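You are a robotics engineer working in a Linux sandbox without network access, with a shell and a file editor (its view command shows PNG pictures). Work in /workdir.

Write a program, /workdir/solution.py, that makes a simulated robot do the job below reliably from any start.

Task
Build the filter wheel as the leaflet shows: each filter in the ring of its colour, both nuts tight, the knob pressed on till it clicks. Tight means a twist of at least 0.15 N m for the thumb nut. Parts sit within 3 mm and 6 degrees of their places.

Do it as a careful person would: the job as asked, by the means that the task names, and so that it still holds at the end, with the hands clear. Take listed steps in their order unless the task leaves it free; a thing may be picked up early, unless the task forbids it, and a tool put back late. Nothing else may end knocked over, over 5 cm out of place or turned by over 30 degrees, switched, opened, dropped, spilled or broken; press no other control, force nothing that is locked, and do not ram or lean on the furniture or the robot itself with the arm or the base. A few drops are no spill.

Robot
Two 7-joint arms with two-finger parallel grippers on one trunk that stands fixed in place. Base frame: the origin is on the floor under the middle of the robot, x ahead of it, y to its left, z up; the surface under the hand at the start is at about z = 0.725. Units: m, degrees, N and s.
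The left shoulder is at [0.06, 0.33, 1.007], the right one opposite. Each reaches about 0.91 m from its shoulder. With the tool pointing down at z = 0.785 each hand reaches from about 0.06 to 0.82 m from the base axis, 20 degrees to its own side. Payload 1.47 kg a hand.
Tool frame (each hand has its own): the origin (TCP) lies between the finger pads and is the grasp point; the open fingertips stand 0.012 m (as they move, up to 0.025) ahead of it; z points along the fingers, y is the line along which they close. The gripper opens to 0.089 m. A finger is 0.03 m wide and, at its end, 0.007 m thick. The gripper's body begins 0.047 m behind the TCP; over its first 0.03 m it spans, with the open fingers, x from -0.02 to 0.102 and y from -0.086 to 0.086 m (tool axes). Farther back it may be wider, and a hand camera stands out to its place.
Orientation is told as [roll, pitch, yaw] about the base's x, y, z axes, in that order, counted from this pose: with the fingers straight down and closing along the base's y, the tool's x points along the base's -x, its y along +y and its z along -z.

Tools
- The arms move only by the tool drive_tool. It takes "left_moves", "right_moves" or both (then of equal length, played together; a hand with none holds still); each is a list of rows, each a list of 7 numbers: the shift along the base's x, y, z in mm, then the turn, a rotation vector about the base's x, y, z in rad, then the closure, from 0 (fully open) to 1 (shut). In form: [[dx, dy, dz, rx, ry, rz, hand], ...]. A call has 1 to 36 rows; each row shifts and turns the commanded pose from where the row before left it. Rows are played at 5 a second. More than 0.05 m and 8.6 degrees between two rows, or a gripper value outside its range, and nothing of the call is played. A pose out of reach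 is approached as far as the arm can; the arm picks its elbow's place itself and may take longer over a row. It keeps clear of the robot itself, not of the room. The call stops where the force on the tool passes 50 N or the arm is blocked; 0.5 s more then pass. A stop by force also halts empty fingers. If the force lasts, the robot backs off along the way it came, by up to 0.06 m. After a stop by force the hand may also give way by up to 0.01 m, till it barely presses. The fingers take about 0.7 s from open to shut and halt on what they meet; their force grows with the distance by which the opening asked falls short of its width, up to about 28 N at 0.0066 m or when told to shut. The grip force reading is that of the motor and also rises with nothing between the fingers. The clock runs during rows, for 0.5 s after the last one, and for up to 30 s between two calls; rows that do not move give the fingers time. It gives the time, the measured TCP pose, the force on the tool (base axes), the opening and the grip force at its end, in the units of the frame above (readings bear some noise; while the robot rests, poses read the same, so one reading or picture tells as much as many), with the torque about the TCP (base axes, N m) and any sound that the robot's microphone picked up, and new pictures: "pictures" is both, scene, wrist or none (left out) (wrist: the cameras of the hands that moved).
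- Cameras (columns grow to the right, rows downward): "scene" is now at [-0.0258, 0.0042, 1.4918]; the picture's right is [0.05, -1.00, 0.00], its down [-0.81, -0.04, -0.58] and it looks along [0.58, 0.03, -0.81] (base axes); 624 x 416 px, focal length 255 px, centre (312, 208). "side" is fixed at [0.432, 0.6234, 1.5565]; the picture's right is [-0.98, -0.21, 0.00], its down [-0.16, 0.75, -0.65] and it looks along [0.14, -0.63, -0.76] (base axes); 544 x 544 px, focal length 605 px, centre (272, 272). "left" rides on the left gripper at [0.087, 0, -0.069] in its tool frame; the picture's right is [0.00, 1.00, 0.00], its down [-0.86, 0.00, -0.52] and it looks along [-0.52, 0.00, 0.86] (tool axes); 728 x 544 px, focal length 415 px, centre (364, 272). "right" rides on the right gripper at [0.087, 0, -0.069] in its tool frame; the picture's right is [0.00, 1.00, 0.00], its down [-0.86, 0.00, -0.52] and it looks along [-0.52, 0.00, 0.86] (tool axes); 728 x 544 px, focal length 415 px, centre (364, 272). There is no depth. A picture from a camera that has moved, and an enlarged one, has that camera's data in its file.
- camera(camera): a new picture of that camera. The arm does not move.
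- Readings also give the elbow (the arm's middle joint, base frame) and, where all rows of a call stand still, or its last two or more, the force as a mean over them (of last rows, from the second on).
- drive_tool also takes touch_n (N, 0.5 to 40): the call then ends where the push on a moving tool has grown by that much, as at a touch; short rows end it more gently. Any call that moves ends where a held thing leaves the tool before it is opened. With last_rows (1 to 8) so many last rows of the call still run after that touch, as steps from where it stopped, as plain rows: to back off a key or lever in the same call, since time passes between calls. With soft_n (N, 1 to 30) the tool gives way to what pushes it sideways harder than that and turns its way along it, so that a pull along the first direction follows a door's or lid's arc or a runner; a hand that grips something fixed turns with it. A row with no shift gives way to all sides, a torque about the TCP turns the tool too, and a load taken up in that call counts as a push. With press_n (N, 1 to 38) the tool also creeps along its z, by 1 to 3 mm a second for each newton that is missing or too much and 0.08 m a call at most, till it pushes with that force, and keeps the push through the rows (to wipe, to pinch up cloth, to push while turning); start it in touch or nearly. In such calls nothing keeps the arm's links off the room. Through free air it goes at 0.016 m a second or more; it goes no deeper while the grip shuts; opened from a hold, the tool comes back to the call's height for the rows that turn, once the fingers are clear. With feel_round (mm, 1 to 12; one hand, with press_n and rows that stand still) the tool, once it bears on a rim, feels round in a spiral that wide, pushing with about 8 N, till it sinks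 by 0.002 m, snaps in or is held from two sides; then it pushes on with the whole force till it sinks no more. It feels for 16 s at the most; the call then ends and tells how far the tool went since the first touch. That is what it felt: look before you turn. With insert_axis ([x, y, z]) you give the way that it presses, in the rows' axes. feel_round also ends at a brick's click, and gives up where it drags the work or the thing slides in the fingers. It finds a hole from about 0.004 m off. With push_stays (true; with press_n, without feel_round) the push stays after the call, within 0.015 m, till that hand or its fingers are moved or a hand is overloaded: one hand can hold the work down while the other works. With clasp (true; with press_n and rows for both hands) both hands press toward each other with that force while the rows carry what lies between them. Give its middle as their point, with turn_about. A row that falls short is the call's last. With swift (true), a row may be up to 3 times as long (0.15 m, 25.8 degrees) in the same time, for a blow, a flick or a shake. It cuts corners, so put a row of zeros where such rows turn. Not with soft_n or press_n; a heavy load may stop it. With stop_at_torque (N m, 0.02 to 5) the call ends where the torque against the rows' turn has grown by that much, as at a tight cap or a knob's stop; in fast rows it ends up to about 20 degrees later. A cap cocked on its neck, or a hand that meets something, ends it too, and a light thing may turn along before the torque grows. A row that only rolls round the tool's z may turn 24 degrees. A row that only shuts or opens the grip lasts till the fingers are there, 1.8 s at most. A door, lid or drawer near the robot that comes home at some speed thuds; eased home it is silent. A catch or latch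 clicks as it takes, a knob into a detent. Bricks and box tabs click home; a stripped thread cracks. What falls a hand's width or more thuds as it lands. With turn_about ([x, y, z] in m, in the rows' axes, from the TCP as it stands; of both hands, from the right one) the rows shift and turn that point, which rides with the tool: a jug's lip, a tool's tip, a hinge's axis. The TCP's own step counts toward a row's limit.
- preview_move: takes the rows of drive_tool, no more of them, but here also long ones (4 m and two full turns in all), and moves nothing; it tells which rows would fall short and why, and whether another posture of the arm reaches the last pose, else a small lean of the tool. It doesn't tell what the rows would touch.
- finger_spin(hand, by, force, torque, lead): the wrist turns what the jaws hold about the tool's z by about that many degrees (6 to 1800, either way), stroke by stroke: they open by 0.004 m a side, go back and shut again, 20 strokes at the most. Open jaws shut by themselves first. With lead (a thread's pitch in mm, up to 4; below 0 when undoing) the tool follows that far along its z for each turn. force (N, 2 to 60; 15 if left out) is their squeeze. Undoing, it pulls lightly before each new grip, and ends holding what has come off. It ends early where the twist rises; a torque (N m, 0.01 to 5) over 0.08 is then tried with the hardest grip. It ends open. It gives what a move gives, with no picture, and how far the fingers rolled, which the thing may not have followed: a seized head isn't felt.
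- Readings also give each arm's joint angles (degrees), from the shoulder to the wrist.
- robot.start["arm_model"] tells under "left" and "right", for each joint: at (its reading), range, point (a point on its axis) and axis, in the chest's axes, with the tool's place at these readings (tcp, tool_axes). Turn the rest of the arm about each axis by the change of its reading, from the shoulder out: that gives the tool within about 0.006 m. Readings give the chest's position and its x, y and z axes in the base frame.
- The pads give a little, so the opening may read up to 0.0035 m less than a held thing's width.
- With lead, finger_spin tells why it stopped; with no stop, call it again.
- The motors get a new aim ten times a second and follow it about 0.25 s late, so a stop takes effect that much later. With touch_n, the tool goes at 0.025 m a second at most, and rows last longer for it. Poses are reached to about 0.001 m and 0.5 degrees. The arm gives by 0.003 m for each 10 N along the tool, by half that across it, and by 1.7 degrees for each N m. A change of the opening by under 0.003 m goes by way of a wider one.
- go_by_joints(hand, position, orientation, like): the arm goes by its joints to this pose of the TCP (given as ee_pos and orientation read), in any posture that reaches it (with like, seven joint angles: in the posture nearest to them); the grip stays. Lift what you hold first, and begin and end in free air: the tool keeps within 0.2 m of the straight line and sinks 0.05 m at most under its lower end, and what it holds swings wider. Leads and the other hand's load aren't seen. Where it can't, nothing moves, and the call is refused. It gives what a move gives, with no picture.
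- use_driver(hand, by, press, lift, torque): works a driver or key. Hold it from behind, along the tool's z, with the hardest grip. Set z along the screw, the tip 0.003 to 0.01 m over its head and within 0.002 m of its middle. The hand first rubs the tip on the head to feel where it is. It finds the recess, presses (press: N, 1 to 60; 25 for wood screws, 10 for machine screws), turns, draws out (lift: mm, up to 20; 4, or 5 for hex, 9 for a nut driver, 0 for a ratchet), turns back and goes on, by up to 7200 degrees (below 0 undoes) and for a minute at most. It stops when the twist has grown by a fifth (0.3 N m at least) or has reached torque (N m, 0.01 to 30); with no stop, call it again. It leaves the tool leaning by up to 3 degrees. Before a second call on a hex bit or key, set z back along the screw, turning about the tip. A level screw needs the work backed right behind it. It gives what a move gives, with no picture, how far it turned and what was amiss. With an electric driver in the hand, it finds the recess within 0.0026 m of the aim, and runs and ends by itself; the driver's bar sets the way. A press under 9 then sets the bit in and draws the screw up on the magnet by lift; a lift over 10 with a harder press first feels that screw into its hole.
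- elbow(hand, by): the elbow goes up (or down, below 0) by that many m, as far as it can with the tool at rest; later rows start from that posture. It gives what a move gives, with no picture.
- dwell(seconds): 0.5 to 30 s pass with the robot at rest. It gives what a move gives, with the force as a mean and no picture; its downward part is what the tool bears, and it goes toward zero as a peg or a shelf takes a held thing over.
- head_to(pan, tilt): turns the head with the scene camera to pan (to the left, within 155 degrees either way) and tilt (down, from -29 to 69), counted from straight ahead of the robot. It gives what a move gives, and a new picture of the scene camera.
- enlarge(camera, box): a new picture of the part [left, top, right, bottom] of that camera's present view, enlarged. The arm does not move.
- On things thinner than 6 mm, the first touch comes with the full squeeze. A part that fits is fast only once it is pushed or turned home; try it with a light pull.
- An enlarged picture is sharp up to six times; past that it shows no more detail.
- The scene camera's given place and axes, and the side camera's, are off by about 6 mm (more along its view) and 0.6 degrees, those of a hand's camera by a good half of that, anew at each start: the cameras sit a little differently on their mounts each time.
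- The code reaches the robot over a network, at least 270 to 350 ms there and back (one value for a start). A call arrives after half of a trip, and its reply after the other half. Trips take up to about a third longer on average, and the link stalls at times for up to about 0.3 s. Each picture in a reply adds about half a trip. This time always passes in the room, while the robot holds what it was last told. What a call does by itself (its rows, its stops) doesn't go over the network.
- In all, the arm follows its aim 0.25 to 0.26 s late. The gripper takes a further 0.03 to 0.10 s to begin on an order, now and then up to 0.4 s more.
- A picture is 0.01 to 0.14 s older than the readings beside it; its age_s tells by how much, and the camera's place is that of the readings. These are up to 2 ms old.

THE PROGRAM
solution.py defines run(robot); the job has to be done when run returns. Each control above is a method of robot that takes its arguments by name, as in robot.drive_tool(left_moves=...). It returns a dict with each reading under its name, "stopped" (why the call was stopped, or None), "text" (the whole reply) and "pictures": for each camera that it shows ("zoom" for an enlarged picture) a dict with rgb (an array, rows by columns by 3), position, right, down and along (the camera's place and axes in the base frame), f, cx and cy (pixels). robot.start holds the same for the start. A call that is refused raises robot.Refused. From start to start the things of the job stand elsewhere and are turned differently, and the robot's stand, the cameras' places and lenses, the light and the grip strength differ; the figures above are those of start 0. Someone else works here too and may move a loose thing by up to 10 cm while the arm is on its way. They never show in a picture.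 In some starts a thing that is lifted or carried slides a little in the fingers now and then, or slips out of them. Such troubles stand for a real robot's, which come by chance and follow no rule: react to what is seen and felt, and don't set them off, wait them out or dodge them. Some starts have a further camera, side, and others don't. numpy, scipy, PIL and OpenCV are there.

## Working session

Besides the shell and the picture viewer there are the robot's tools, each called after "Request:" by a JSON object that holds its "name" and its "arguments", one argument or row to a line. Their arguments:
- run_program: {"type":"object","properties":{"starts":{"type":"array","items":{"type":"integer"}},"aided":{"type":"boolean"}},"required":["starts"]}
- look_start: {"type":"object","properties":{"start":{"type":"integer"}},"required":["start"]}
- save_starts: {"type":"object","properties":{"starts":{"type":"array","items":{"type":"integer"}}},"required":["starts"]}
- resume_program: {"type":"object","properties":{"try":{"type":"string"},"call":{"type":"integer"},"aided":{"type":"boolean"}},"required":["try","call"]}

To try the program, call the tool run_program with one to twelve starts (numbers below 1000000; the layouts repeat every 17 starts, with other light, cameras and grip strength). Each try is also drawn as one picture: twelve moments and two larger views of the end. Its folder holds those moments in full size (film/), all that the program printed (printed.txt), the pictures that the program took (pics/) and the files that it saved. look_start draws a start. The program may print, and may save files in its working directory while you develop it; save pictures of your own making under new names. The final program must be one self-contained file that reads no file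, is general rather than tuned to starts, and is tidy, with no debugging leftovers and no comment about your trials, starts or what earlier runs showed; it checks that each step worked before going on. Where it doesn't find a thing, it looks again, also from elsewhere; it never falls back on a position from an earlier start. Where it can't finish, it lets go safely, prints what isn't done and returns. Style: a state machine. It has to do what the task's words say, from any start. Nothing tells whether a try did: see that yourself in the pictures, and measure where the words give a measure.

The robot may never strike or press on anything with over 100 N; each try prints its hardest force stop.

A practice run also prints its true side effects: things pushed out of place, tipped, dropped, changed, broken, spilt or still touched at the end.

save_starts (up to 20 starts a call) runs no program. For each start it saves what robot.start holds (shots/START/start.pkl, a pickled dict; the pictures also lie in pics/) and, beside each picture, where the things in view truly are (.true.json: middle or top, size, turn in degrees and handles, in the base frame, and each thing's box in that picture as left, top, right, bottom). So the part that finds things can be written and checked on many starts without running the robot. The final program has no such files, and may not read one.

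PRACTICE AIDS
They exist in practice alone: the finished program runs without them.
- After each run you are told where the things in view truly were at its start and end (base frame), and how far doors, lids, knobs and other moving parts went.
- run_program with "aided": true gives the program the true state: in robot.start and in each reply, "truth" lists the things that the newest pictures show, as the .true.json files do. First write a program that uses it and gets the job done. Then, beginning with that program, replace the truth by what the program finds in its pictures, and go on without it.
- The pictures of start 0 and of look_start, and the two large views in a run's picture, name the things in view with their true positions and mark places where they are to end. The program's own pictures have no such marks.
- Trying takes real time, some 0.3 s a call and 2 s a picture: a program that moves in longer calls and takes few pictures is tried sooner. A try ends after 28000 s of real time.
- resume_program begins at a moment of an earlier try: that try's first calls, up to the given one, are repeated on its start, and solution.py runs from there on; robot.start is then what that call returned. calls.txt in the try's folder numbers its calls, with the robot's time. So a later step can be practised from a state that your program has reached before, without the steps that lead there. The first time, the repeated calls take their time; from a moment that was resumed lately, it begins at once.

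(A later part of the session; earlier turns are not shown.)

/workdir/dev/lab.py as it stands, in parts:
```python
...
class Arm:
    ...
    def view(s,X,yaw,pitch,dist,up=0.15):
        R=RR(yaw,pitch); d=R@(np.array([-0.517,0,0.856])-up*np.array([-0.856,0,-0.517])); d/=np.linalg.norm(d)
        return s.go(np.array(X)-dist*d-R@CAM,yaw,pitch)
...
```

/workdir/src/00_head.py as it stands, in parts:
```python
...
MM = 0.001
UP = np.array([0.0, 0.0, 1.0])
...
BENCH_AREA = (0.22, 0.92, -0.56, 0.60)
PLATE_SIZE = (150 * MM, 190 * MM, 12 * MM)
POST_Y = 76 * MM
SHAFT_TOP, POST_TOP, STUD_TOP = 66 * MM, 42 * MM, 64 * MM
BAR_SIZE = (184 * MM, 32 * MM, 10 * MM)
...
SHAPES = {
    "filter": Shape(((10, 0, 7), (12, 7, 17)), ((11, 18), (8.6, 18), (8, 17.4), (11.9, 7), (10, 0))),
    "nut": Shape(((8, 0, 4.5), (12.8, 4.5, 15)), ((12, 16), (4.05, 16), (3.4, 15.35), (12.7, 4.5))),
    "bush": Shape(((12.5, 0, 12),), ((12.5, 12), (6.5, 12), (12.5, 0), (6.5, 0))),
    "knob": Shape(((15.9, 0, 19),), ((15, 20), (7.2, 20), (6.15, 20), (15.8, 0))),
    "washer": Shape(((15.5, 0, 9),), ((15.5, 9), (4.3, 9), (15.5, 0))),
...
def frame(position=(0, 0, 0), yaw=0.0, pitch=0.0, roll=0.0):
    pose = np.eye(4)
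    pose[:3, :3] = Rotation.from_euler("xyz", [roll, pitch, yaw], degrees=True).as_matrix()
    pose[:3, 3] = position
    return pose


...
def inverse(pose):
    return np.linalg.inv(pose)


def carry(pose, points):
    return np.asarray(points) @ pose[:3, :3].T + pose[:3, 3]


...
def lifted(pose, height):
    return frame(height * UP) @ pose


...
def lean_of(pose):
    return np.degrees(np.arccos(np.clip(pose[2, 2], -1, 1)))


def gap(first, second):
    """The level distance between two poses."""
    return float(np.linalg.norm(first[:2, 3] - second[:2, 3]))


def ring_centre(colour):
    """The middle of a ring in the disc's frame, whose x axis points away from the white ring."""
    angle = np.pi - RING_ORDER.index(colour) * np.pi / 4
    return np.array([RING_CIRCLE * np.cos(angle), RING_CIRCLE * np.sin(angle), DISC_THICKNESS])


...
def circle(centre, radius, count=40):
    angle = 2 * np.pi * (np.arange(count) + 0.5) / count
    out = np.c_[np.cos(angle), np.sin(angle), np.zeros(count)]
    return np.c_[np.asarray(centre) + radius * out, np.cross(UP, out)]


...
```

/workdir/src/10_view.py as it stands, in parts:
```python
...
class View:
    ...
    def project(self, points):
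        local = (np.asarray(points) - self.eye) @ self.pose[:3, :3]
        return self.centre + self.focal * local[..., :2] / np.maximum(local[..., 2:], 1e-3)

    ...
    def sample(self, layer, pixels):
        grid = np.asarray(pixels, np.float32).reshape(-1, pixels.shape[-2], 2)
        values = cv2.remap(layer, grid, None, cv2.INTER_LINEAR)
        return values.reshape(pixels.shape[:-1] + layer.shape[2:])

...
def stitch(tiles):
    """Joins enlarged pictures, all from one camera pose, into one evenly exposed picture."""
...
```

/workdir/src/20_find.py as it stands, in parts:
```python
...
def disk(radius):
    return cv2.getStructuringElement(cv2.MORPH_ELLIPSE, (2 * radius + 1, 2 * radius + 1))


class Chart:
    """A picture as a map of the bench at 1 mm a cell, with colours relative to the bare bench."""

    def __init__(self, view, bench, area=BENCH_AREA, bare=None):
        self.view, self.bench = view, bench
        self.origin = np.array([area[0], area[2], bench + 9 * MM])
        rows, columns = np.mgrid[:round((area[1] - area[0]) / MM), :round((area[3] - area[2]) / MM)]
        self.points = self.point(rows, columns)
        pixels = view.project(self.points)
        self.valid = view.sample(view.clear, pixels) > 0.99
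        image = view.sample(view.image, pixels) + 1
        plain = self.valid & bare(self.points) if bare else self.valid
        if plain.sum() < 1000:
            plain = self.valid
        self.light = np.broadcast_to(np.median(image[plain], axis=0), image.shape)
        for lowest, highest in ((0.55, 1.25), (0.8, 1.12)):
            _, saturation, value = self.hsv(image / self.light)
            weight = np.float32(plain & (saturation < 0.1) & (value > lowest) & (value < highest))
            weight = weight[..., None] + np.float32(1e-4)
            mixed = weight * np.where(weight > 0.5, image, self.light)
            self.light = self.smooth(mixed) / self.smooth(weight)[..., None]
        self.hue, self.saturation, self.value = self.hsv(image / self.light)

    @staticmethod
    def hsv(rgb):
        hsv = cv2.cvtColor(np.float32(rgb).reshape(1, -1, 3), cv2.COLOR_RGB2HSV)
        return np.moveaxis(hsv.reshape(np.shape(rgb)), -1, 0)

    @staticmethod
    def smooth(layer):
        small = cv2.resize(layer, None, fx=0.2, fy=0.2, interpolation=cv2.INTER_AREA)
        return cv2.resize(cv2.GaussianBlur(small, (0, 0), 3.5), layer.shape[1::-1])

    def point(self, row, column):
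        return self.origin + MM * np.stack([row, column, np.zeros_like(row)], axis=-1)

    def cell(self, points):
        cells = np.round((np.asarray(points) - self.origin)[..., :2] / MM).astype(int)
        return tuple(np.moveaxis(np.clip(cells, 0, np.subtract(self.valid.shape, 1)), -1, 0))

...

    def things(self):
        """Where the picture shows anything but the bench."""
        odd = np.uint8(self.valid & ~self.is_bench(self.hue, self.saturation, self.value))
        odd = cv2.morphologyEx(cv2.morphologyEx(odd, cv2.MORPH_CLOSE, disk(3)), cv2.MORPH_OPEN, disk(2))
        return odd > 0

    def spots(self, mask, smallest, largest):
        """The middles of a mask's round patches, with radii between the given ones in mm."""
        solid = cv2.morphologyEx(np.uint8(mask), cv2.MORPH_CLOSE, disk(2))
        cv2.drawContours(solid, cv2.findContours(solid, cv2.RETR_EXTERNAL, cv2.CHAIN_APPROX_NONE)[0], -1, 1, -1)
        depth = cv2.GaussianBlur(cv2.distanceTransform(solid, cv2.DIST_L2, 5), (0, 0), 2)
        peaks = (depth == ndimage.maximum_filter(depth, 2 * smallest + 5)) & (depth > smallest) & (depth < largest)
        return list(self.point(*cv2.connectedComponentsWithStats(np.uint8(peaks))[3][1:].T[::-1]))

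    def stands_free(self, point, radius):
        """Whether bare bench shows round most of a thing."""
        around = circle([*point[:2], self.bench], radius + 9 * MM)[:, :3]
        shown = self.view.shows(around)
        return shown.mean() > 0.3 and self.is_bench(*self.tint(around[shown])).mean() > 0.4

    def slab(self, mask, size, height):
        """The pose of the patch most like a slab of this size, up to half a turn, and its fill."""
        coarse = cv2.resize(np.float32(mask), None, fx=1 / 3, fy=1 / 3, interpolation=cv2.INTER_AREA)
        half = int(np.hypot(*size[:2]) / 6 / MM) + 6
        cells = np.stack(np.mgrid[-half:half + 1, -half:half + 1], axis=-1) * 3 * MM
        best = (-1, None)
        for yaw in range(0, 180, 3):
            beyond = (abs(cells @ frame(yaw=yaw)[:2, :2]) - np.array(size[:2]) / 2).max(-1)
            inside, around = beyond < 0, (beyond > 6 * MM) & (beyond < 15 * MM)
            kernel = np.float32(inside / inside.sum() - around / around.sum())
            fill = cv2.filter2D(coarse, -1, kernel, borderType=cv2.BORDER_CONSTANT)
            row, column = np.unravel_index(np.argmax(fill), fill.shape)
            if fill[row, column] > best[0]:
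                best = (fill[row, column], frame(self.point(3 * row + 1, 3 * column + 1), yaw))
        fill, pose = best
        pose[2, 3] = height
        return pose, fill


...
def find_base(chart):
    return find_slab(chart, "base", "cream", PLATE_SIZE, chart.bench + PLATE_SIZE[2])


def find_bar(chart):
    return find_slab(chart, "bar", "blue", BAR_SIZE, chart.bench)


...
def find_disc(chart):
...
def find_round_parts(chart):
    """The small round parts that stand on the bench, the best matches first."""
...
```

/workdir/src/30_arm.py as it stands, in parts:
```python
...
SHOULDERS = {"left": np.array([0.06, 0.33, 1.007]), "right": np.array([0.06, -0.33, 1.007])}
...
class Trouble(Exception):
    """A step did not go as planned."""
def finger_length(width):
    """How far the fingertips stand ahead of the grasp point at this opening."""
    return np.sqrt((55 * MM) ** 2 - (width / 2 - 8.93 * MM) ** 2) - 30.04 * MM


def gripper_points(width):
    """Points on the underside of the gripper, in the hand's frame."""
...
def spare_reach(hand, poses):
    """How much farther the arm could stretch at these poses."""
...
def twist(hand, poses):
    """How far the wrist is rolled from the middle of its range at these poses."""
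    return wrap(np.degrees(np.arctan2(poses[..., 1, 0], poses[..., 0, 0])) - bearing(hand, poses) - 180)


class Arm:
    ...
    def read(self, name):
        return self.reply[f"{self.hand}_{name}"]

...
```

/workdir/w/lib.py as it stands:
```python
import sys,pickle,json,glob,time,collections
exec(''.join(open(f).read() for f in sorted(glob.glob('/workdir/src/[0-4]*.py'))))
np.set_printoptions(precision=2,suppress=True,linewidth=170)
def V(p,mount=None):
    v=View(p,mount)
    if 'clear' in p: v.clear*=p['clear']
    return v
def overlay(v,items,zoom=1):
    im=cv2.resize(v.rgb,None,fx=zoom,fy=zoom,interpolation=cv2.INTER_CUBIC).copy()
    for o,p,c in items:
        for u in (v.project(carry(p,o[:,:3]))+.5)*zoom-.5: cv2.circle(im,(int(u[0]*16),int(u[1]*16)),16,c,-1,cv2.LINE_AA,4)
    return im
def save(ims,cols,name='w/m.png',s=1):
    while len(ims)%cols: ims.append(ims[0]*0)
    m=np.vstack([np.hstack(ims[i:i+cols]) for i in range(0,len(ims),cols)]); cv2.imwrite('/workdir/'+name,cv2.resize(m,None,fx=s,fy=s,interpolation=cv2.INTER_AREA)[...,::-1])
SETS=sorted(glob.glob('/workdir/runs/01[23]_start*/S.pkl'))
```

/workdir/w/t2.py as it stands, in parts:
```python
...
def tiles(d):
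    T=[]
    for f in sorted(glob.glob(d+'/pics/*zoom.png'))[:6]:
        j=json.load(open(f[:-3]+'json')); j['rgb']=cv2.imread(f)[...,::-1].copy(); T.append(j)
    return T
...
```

```bash
cd /workdir; cat > src/35_plan.py <<'E'
# ----------------------------------------------------------------------------------- planning

@dataclass(frozen=True)
class Step:
    """A part and its seat in the base's frame."""
    name: str
    kind: str
    colour: str
    seat: np.ndarray


@dataclass(frozen=True)
class Handling:
    """The width that is gripped, the fingertips' height over the part's foot, and the height over
    its seat at which the part first meets its counterpart."""
    width: float
    tip: float
    mouth: float


HANDLING = {kind: Handling(*np.multiply(sizes, MM)) for kind, sizes in {
    "bush": (25, 4, 66), "disc": (28, 13, 54), "filter": (24, 10, 7),
    "bar": (32, 3, 24), "nut": (25.5, 7, 12), "knob": (32, 7, 14)}.items()}

DISC_SEAT = frame(SHAPES["bush"].height * UP)
BAR_TOP = POST_TOP + BAR_SIZE[2]

# The leaflet fits green, teal, blue and purple, then white, red, orange and yellow. Blue and
# orange stand next to the posts, so each goes in while the rings beside it are still empty.
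STEPS = (
    Step("spacer bush", "bush", "yellow", frame()),
    Step("filter disc", "disc", "black", DISC_SEAT),
    *(Step(f"{colour} filter", "filter", colour, DISC_SEAT @ frame(ring_centre(colour) - 7 * MM * UP))
      for colour in ("blue", "green", "teal", "purple", "orange", "white", "red", "yellow")),
    Step("bridge bar", "bar", "blue", frame(POST_TOP * UP, 90)),
    Step("left thumb nut", "nut", "yellow", frame([0, POST_Y, BAR_TOP])),
    Step("right thumb nut", "nut", "yellow", frame([0, -POST_Y, BAR_TOP])),
    Step("knob", "knob", "black", frame(BAR_TOP * UP)),
)

YAWS = np.arange(0, 360, 5)
FITTING_TILTS = (0, 3, 6, -3, -6)
REACHING_TILTS = (0, 5, 10, 15, 20, 25, 30)
PICK_GAP, SEAT_GAP = 14 * MM, 5 * MM
FORBIDDEN = 1000
STAGING_COST = 3


@dataclass
class Block:
    """An upright obstacle: a rectangle with rounded corners and a flat top."""
    pose: np.ndarray
    radius: float
    top: float
    half: tuple = (0, 0)

    def distance(self, points):
        local = carry(inverse(self.pose), points)
        beyond = abs(local[..., :2]) - self.half
        aside = np.linalg.norm(np.maximum(beyond, 0), axis=-1) + np.minimum(beyond.max(-1), 0) - self.radius
        above = local[..., 2] - self.top
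        return np.where(above > 0, np.hypot(np.maximum(aside, 0), above), aside)

    def corners(self, margin=0.0):
        out = circle((0, 0, 0), 1, 16)[:, :3]
        ring = np.sign(out) * [*self.half, 0] + (self.radius + margin) * out
        return carry(self.pose, np.vstack([ring, ring + self.top * UP]))


def blocks_of(kind, pose):
    if kind == "base":
        posts = [(0, 5.5 * MM, SHAFT_TOP)] + [(y, radius, top) for y in (POST_Y, -POST_Y)
                                              for radius, top in ((8 * MM, POST_TOP), (3 * MM, STUD_TOP))]
        foot = lifted(pose, -PLATE_SIZE[2])
        return [Block(foot, 0, PLATE_SIZE[2], (PLATE_SIZE[0] / 2, PLATE_SIZE[1] / 2)),
                Block(foot, 0, 8 * MM, (12 * MM, 118 * MM)),
                *(Block(pose @ frame([0, y, 0]), radius, top) for y, radius, top in posts)]
    if kind == "bar":
        return [Block(pose, 0, BAR_SIZE[2], (BAR_SIZE[0] / 2, BAR_SIZE[1] / 2))]
    shape = SHAPES[kind]
    if kind == "disc":
        return [Block(pose, radius * MM, top * MM) for radius, _, top in shape.solids]
    return [Block(pose, shape.radius, shape.height)]


class Surroundings:
    """All else that stands on the bench, taken to be as tall as the picture allows."""
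    LEVEL, LEVELS, CELL = 15 * MM, 12, 3

    def __init__(self, chart, known):
        eye = chart.view.eye
        strange = np.uint8(chart.things() | ~chart.valid)
        for block in known:
            rays = block.corners(7 * MM) - eye
            cast = eye + rays * (chart.origin[2] - eye[2]) / rays[:, 2:]
            cv2.fillConvexPoly(strange, cv2.convexHull(np.int32(chart.cell(cast))[::-1].T.copy()), 0)
        strange = cv2.morphologyEx(strange, cv2.MORPH_OPEN, disk(3))
        self.origin, self.bench = chart.origin, chart.bench
        ground = chart.points[::self.CELL, ::self.CELL]
        taken, self.maps = True, []
        for level in range(self.LEVELS):
            shrink = (chart.origin[2] - eye[2]) / (self.bench + level * self.LEVEL - eye[2])
            taken = taken & (strange[chart.cell(eye + (ground - eye) * shrink)] > 0)
            self.maps.append(ndimage.distance_transform_edt(~taken) - ndimage.distance_transform_edt(taken))
        self.maps = np.array(self.maps) * self.CELL * MM

    def distance(self, points):
        """The picture overstates what leans away from the camera, so higher points get more room."""
        height = np.maximum(points[..., 2] - self.bench, 0)
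        cells = np.moveaxis((points - self.origin)[..., :2], -1, 0) / (self.CELL * MM)
        index = [np.floor(height / self.LEVEL), *cells]
        return ndimage.map_coordinates(self.maps, index, order=1, mode="nearest") + 0.3 * height


def grip_on(kind, tilt, lowest=None):
    """The hand's pose in the frame of a part that it holds."""
    handling = HANDLING[kind]
    corner = 15 * MM * np.sin(np.radians(abs(tilt)))
    tip = handling.tip + corner if lowest is None else max(handling.tip, lowest + corner)
    return frame(tip * UP, 0, tilt) @ frame(finger_length(handling.width) * UP)


def pose_costs(hand, pose, grip, width, blocks, surroundings):
    """For each of the yaws, how awkward it is to hold a part at this pose with this grip."""
    poses = np.array([pose @ frame(yaw=yaw) @ grip for yaw in YAWS])
    spare, rolled = spare_reach(hand, poses), abs(twist(hand, poses))
    cost = np.exp(-np.maximum(spare, 0) / (15 * MM)) + np.exp((spare - 0.45) / 0.02) + 0.3 * (rolled / 140) ** 4
    cost += FORBIDDEN * ((spare < 6 * MM) | (rolled > 140))
    if cost.min() >= FORBIDDEN:
        return cost
    points = gripper_points(width) @ poses[:, :3, :3].transpose(0, 2, 1) + poses[:, None, :3, 3]
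    for block in blocks:
        if block.distance(pose[:3, 3]) < 0.12:
            room = block.distance(points).min(1)
            cost += np.exp(-np.maximum(room, 0) / (3 * MM)) + FORBIDDEN * (room < 0.5 * MM)
    room = surroundings.distance(points).min(1)
    return cost + 2 * np.exp(-np.maximum(room, 0) / (8 * MM)) + np.maximum(-room, 0) / (4 * MM)


@dataclass
class Plan:
    """The grip, in the part's frame, and the turn of the part on its seat or on a spot of the
    bench where it is set down to be taken again."""
    cost: float
    hand: str
    grip: np.ndarray
    turn: float
    spot: np.ndarray = None


def best_yaws(kind, picking, placing, free_turn):
    """The least cost with the yaw of the grip and the turn of the part that give it."""
    total = picking[:, None] + placing[None, :]
    across = YAWS % 180 == 0
    if kind == "bar":
        total = total + FORBIDDEN * ~(across[:, None] & (across | free_turn))
    if kind == "disc" and not free_turn:
        total = total + FORBIDDEN * ~np.eye(len(YAWS), dtype=bool)
    first, second = np.unravel_index(np.argmin(total), total.shape)
    return total[first, second], YAWS[first], YAWS[second] - YAWS[first]


def free_spot(kind, near, blocks, surroundings):
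    """A place on the bench with room all round, where both hands reach."""
    grid = np.mgrid[0.32:0.62:0.01, -0.3:0.3:0.01].reshape(2, -1).T
    points = np.c_[grid, np.full(len(grid), surroundings.bench + 2 * MM)]
    room = np.min([thing.distance(points) for thing in (surroundings, *blocks)], axis=0)
    room -= BAR_SIZE[0] / 2 if kind == "bar" else SHAPES[kind].radius
    spots = np.array([frame([*xy, surroundings.bench]) for xy in grid])
    spare = np.min([spare_reach(hand, lifted(spots, 0.1)) for hand in SHOULDERS], axis=0)
    score = (np.minimum(room, 45 * MM) + np.minimum(spare - 50 * MM, 0)
             - 0.04 * np.linalg.norm(grid - near[:2, 3], axis=1))
    return spots[np.argmax(score)]


def make_plan(kind, pose, seat, blocks, surroundings):
    """The easiest way to bring a part from its pose to its seat, or nearer to it."""
    width = HANDLING[kind].width

    def options(tilts, target, lowest=None):
        staged = target is not seat
        for hand, tilt in itertools.product(SHOULDERS, tilts):
            grip = grip_on(kind, tilt, lowest)
            picking = pose_costs(hand, pose, grip, width + PICK_GAP, blocks, surroundings)
            placing = pose_costs(hand, target, grip, width + SEAT_GAP, blocks, surroundings)
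            cost, yaw, turn = best_yaws(kind, picking, placing, staged)
            cost += STAGING_COST + 0.03 * abs(tilt) if staged else 0.06 * abs(tilt)
            yield Plan(cost, hand, frame(yaw=yaw) @ grip, turn, target if staged else None)

    plans = list(options((0,) if kind in ("nut", "knob") else FITTING_TILTS, seat))
    if min(plan.cost for plan in plans) > STAGING_COST:
        spot = free_spot(kind, seat, blocks, surroundings)
        if gap(spot, pose) > 30 * MM:
            plans += options(REACHING_TILTS, spot, 11 * MM if kind == "disc" else 3 * MM)
    plan = min(plans, key=lambda option: option.cost)
    if plan.cost >= FORBIDDEN:
        raise Trouble(f"no hand can get at the {kind}")
    return plan


E
cat > w/t3.py <<'E'
exec(open('w/t2.py').read().split("if __name__")[0])
for d in sum((sorted(glob.glob(a)) for a in sys.argv[1:]),[]):
    n=int(d.split('start')[1]); v=stitch(tiles(d)); ch=Chart(v,.725); b=find_base(ch)[0]
    tb=frame([round((b.pose[0,3]-.585)/.05)*.05+.585,round((b.pose[1,3]-.02)/.05)*.05+.02,.737])
    v.pose=tb@inverse(b.pose)@v.pose; ch=Chart(v,.725)
    F=find_disc(ch)+find_bar(ch)+find_round_parts(ch); loose=[]
    for s in STEPS: loose.append(next(f for f in F if (f.kind,f.colour)==(s.kind,s.colour) and not any(f is l for l in loose)))
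    built=blocks_of('base',tb); sur=Surroundings(ch,built+[k for l in loose for k in blocks_of(l.kind,l.pose)])
    img=np.uint8(np.clip((sur.maps<0).sum(0)*20+(sur.maps[0]<0)*15,0,255))[::-1,::-1]; cv2.imwrite('w/m.png',cv2.resize(img,None,fx=2,fy=2))
    t0=time.time(); print(n,tb[:2,3],end=': ')
    for i,s in enumerate(STEPS):
        bl=built+[k for l in loose[i+1:] for k in blocks_of(l.kind,l.pose)]; pose=loose[i].pose
        for _ in range(2):
            p=make_plan(s.kind,pose,seat:=tb@s.seat,bl,sur)
            tg=seat if p.spot is None else p.spot
            print(f"{s.name[:3] if s.kind=='filter' else s.kind}:{p.hand[0]}{p.cost:.1f} t{lean_of(p.grip):.0f} {twist(p.hand,pose@p.grip):.0f}>{twist(p.hand,tg@frame(yaw=p.turn)@p.grip):.0f}"+('' if p.spot is None else f' via{p.spot[:2,3]}'),end=' | ')
            if p.spot is None: break
            pose=p.spot
        built+=blocks_of(s.kind,seat)
    print(round(time.time()-t0,1))
E
timeout 550 python3 -u w/t3.py runs/013_start2[57] runs/014_start22
```

```text
25 [0.58 0.17]: bush:l0.4 t0 -30>-28 | disc:l0.1 t0 88>-88 | blu:l0.4 t0 -2>-69 | gre:l0.4 t0 25>16 | tea:l1.2 t0 53>64 | pur:l0.7 t0 -0>11 | ora:l0.4 t0 3>-78 | whi:l0.7 t0 0>-37 | red:l1.2 t0 62>60 | yel:l1.4 t3 1>-32 | bar:l0.3 t0 -87>-73 | nut:l0.1 t0 15>-6 | nut:l0.1 t0 -15>-6 | knob:l0.1 t0 0>-13 | 5.1
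27 [0.64 0.02]: bush:l0.4 t0 2>-22 | disc:l0.1 t0 49>-47 | blu:r0.4 t0 6>62 | gre:r0.7 t3 -67>-14 | tea:r1.2 t0 52>17 | pur:r1.2 t6 3>-46 | ora:r0.5 t0 -1>56 | whi:l0.7 t0 -1>-25 | red:r1.4 t3 2>10 | yel:l1.2 t0 -74>-20 | bar:r0.1 t0 -5>59 | nut:r0.8 t0 66>3 | nut:l0.9 t0 16>-6 | knob:l0.1 t0 -50>-7 | 4.3
22 [ 0.64 -0.03]: bush:r0.4 t0 51>17 | disc:l0.1 t0 -8>-8 | blu:r0.5 t0 1>66 | gre:r0.5 t0 51>-26 | tea:r1.1 t0 42>21 | pur:r0.7 t0 26>-36 | ora:l3.6 t15 18>-6 via[0.54 0.12] | ora:l0.4 t0 -11>-61 | whi:r3.5 t15 7>-3 via[ 0.5  -0.04] | whi:l0.7 t0 -10>-21 | red:r1.1 t0 -3>14 | yel:r1.2 t0 -2>-74 | bar:l0.3 t0 -77>-58 | nut:l0.1 t0 9>-4 | nut:r0.1 t0 -8>4 | knob:r0.1 t0 18>7 | 6.1
```

View /workdir/w/m.png

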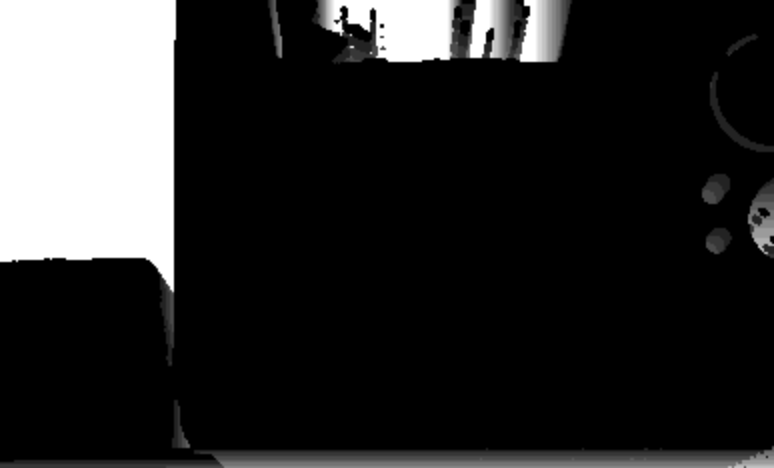

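```bash
cd /workdir; python3 - <<'E'
p='src/20_find.py'; s=open(p).read()
a=s.index('    def __init__(self, view, bench'); b=s.index('    @staticmethod\n    def hsv')
s=s[:a]+'''    def __init__(self, view, bench, area=BENCH_AREA):
        self.view, self.bench = view, bench
        self.origin = np.array([area[0], area[2], bench + 9 * MM])
        rows, columns = np.mgrid[:round((area[1] - area[0]) / MM), :round((area[3] - area[2]) / MM)]
        self.points = self.point(rows, columns)
        pixels = view.project(self.points)
        self.valid = view.sample(view.clear, pixels) > 0.99
        image = view.sample(view.image, pixels) + 1
        level = np.log(cv2.GaussianBlur(image, (0, 0), 1) + 10)
        even = self.valid & (cv2.morphologyEx(level, cv2.MORPH_GRADIENT, disk(2)).max(2) < 0.07)
        self.light = np.broadcast_to(np.median(image[even] if even.any() else image[0], axis=0), image.shape)
        for lowest, highest in ((0.5, 1.4), (0.62, 1.14)):
            _, saturation, value = self.hsv(image / self.light)
            self.bare = self.large_patches(even & (saturation < 0.12) & (value > lowest) & (value < highest))
            weight = np.float32(self.bare)[..., None] + np.float32(1e-4)
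            mixed = weight * np.where(self.bare[..., None], image, self.light)
            self.light = self.smooth(mixed) / self.smooth(weight)[..., None]
        self.hue, self.saturation, self.value = self.hsv(image / self.light)

    @staticmethod
    def large_patches(mask):
        labels, _ = ndimage.label(cv2.morphologyEx(np.uint8(mask), cv2.MORPH_OPEN, disk(3)))
        sizes = np.bincount(labels.ravel())
        sizes[0] = 0
        return (sizes > 0.2 * sizes.max())[labels]

'''+s[b:]
a=s.index('    @staticmethod\n    def is_bench'); b=s.index('    def spots(')
s=s[:a]+'''    def things(self):
        """Where the picture shows anything but the bench."""
        return cv2.erode(cv2.morphologyEx(np.uint8(~self.bare), cv2.MORPH_OPEN, disk(5)), disk(3)) > 0

'''+s[b:]
a=s.index('        around = circle([*point'); b=s.index('    def slab(')
s=s[:a]+'''        around = self.cell(circle(point, radius + 14 * MM)[:, :3])
        return self.bare[around].sum() > 0.2 * max(self.valid[around].sum(), 15)

'''+s[b:]
open(p,'w').write(s)
p='src/35_plan.py'; s=open(p).read()
s=s.replace("strange = np.uint8(chart.things() | ~chart.valid)","strange = np.uint8(chart.things())")
open(p,'w').write(s)
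E
cat > w/t4.py <<'E'
exec(open('w/t2.py').read().split("if __name__")[0])
ims=[]
for d in sum((sorted(glob.glob(a)) for a in sys.argv[1:]),[]):
    v=stitch(tiles(d)); ch=Chart(v,.725); im=np.uint8(np.clip(v.sample(v.image,v.project(ch.points))/ch.light*140,0,255))
    t=ch.things(); im[t]=im[t]*.6+np.array([100,0,100]); ims.append(im[::-1,::-1].copy())
save(ims,3,s=.5)
E
python3 w/t4.py 'runs/01[23]_start*' runs/014_start22;  timeout 550 python3 -u w/t2.py 'runs/01[23]_start*' runs/014_start22
```

```text
0 6.2 maxerr 6.8 false [('bush', 'yellow', 0.56, [0.42, 0.23]), ('filter', 'orange', 0.53, [0.38, 0.22]), ('filter', 'teal', 0.49, [0.44, 0.16]), ('filter', 'blue', 0.27, [0.64, 0.17])]
3 5.8 maxerr 1.4 false [('filter', 'red', 0.42, [0.51, 0.34])]
23 5.6 maxerr 3.2 false [('filter', 'orange', 0.41, [0.57, 0.31]), ('filter', 'teal', 0.38, [0.64, 0.26])]
25 6.0 maxerr 4.2 false [('filter', 'orange', 0.51, [0.48, 0.39]), ('washer', 'yellow', 0.49, [0.58, -0.43]), ('filter', 'blue', 0.37, [0.45, 0.47]), ('filter', 'red', 0.36, [0.51, 0.42])]
27 5.5 maxerr 2.5 false [('wide nut', 'green', 0.8, [0.63, -0.42]), ('wide nut', 'green', 0.44, [0.61, 0.31]), ('filter', 'purple', 0.41, [0.67, 0.26]), ('filter', 'teal', 0.37, [0.64, 0.31]), ('filter', 'blue', 0.33, [0.66, 0.29])]
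31 5.5 maxerr 2.9 false [('washer', 'yellow', 0.86, [0.55, -0.37]), ('wide nut', 'green', 0.79, [0.63, -0.37]), ('filter', 'orange', 0.41, [0.61, 0.35]), ('filter', 'red', 0.38, [0.58, 0.35])]
22 5.5 maxerr 2.7 false [('washer', 'yellow', 0.86, [0.56, -0.47]), ('wide nut', 'green', 0.78, [0.63, -0.47]), ('filter', 'blue', 0.43, [0.61, 0.16]), ('filter', 'orange', 0.42, [0.58, 0.25]), ('filter', 'teal', 0.41, [0.63, 0.19]), ('wide nut', 'green', 0.4, [0.64, 0.22])]
spacer bush [0.81 0.85]; filter disc [1. 1.]; purple filter [0.74 0.76]; blue filter [0.76 0.79]; teal filter [0.75 0.77]; green filter [0.71 0.78]; yellow filter [0.74 0.76]; orange filter [0.74 0.75]; red filter [0.75 0.78]; white filter [0.55 0.63]; bridge bar [0.73 0.84]; thumb nut [0.72 0.81]; wheel knob [0.47 0.57]; clamp washer [0.82 0.85]; rotor thumb nut [0.79 0.8 ]; 
```

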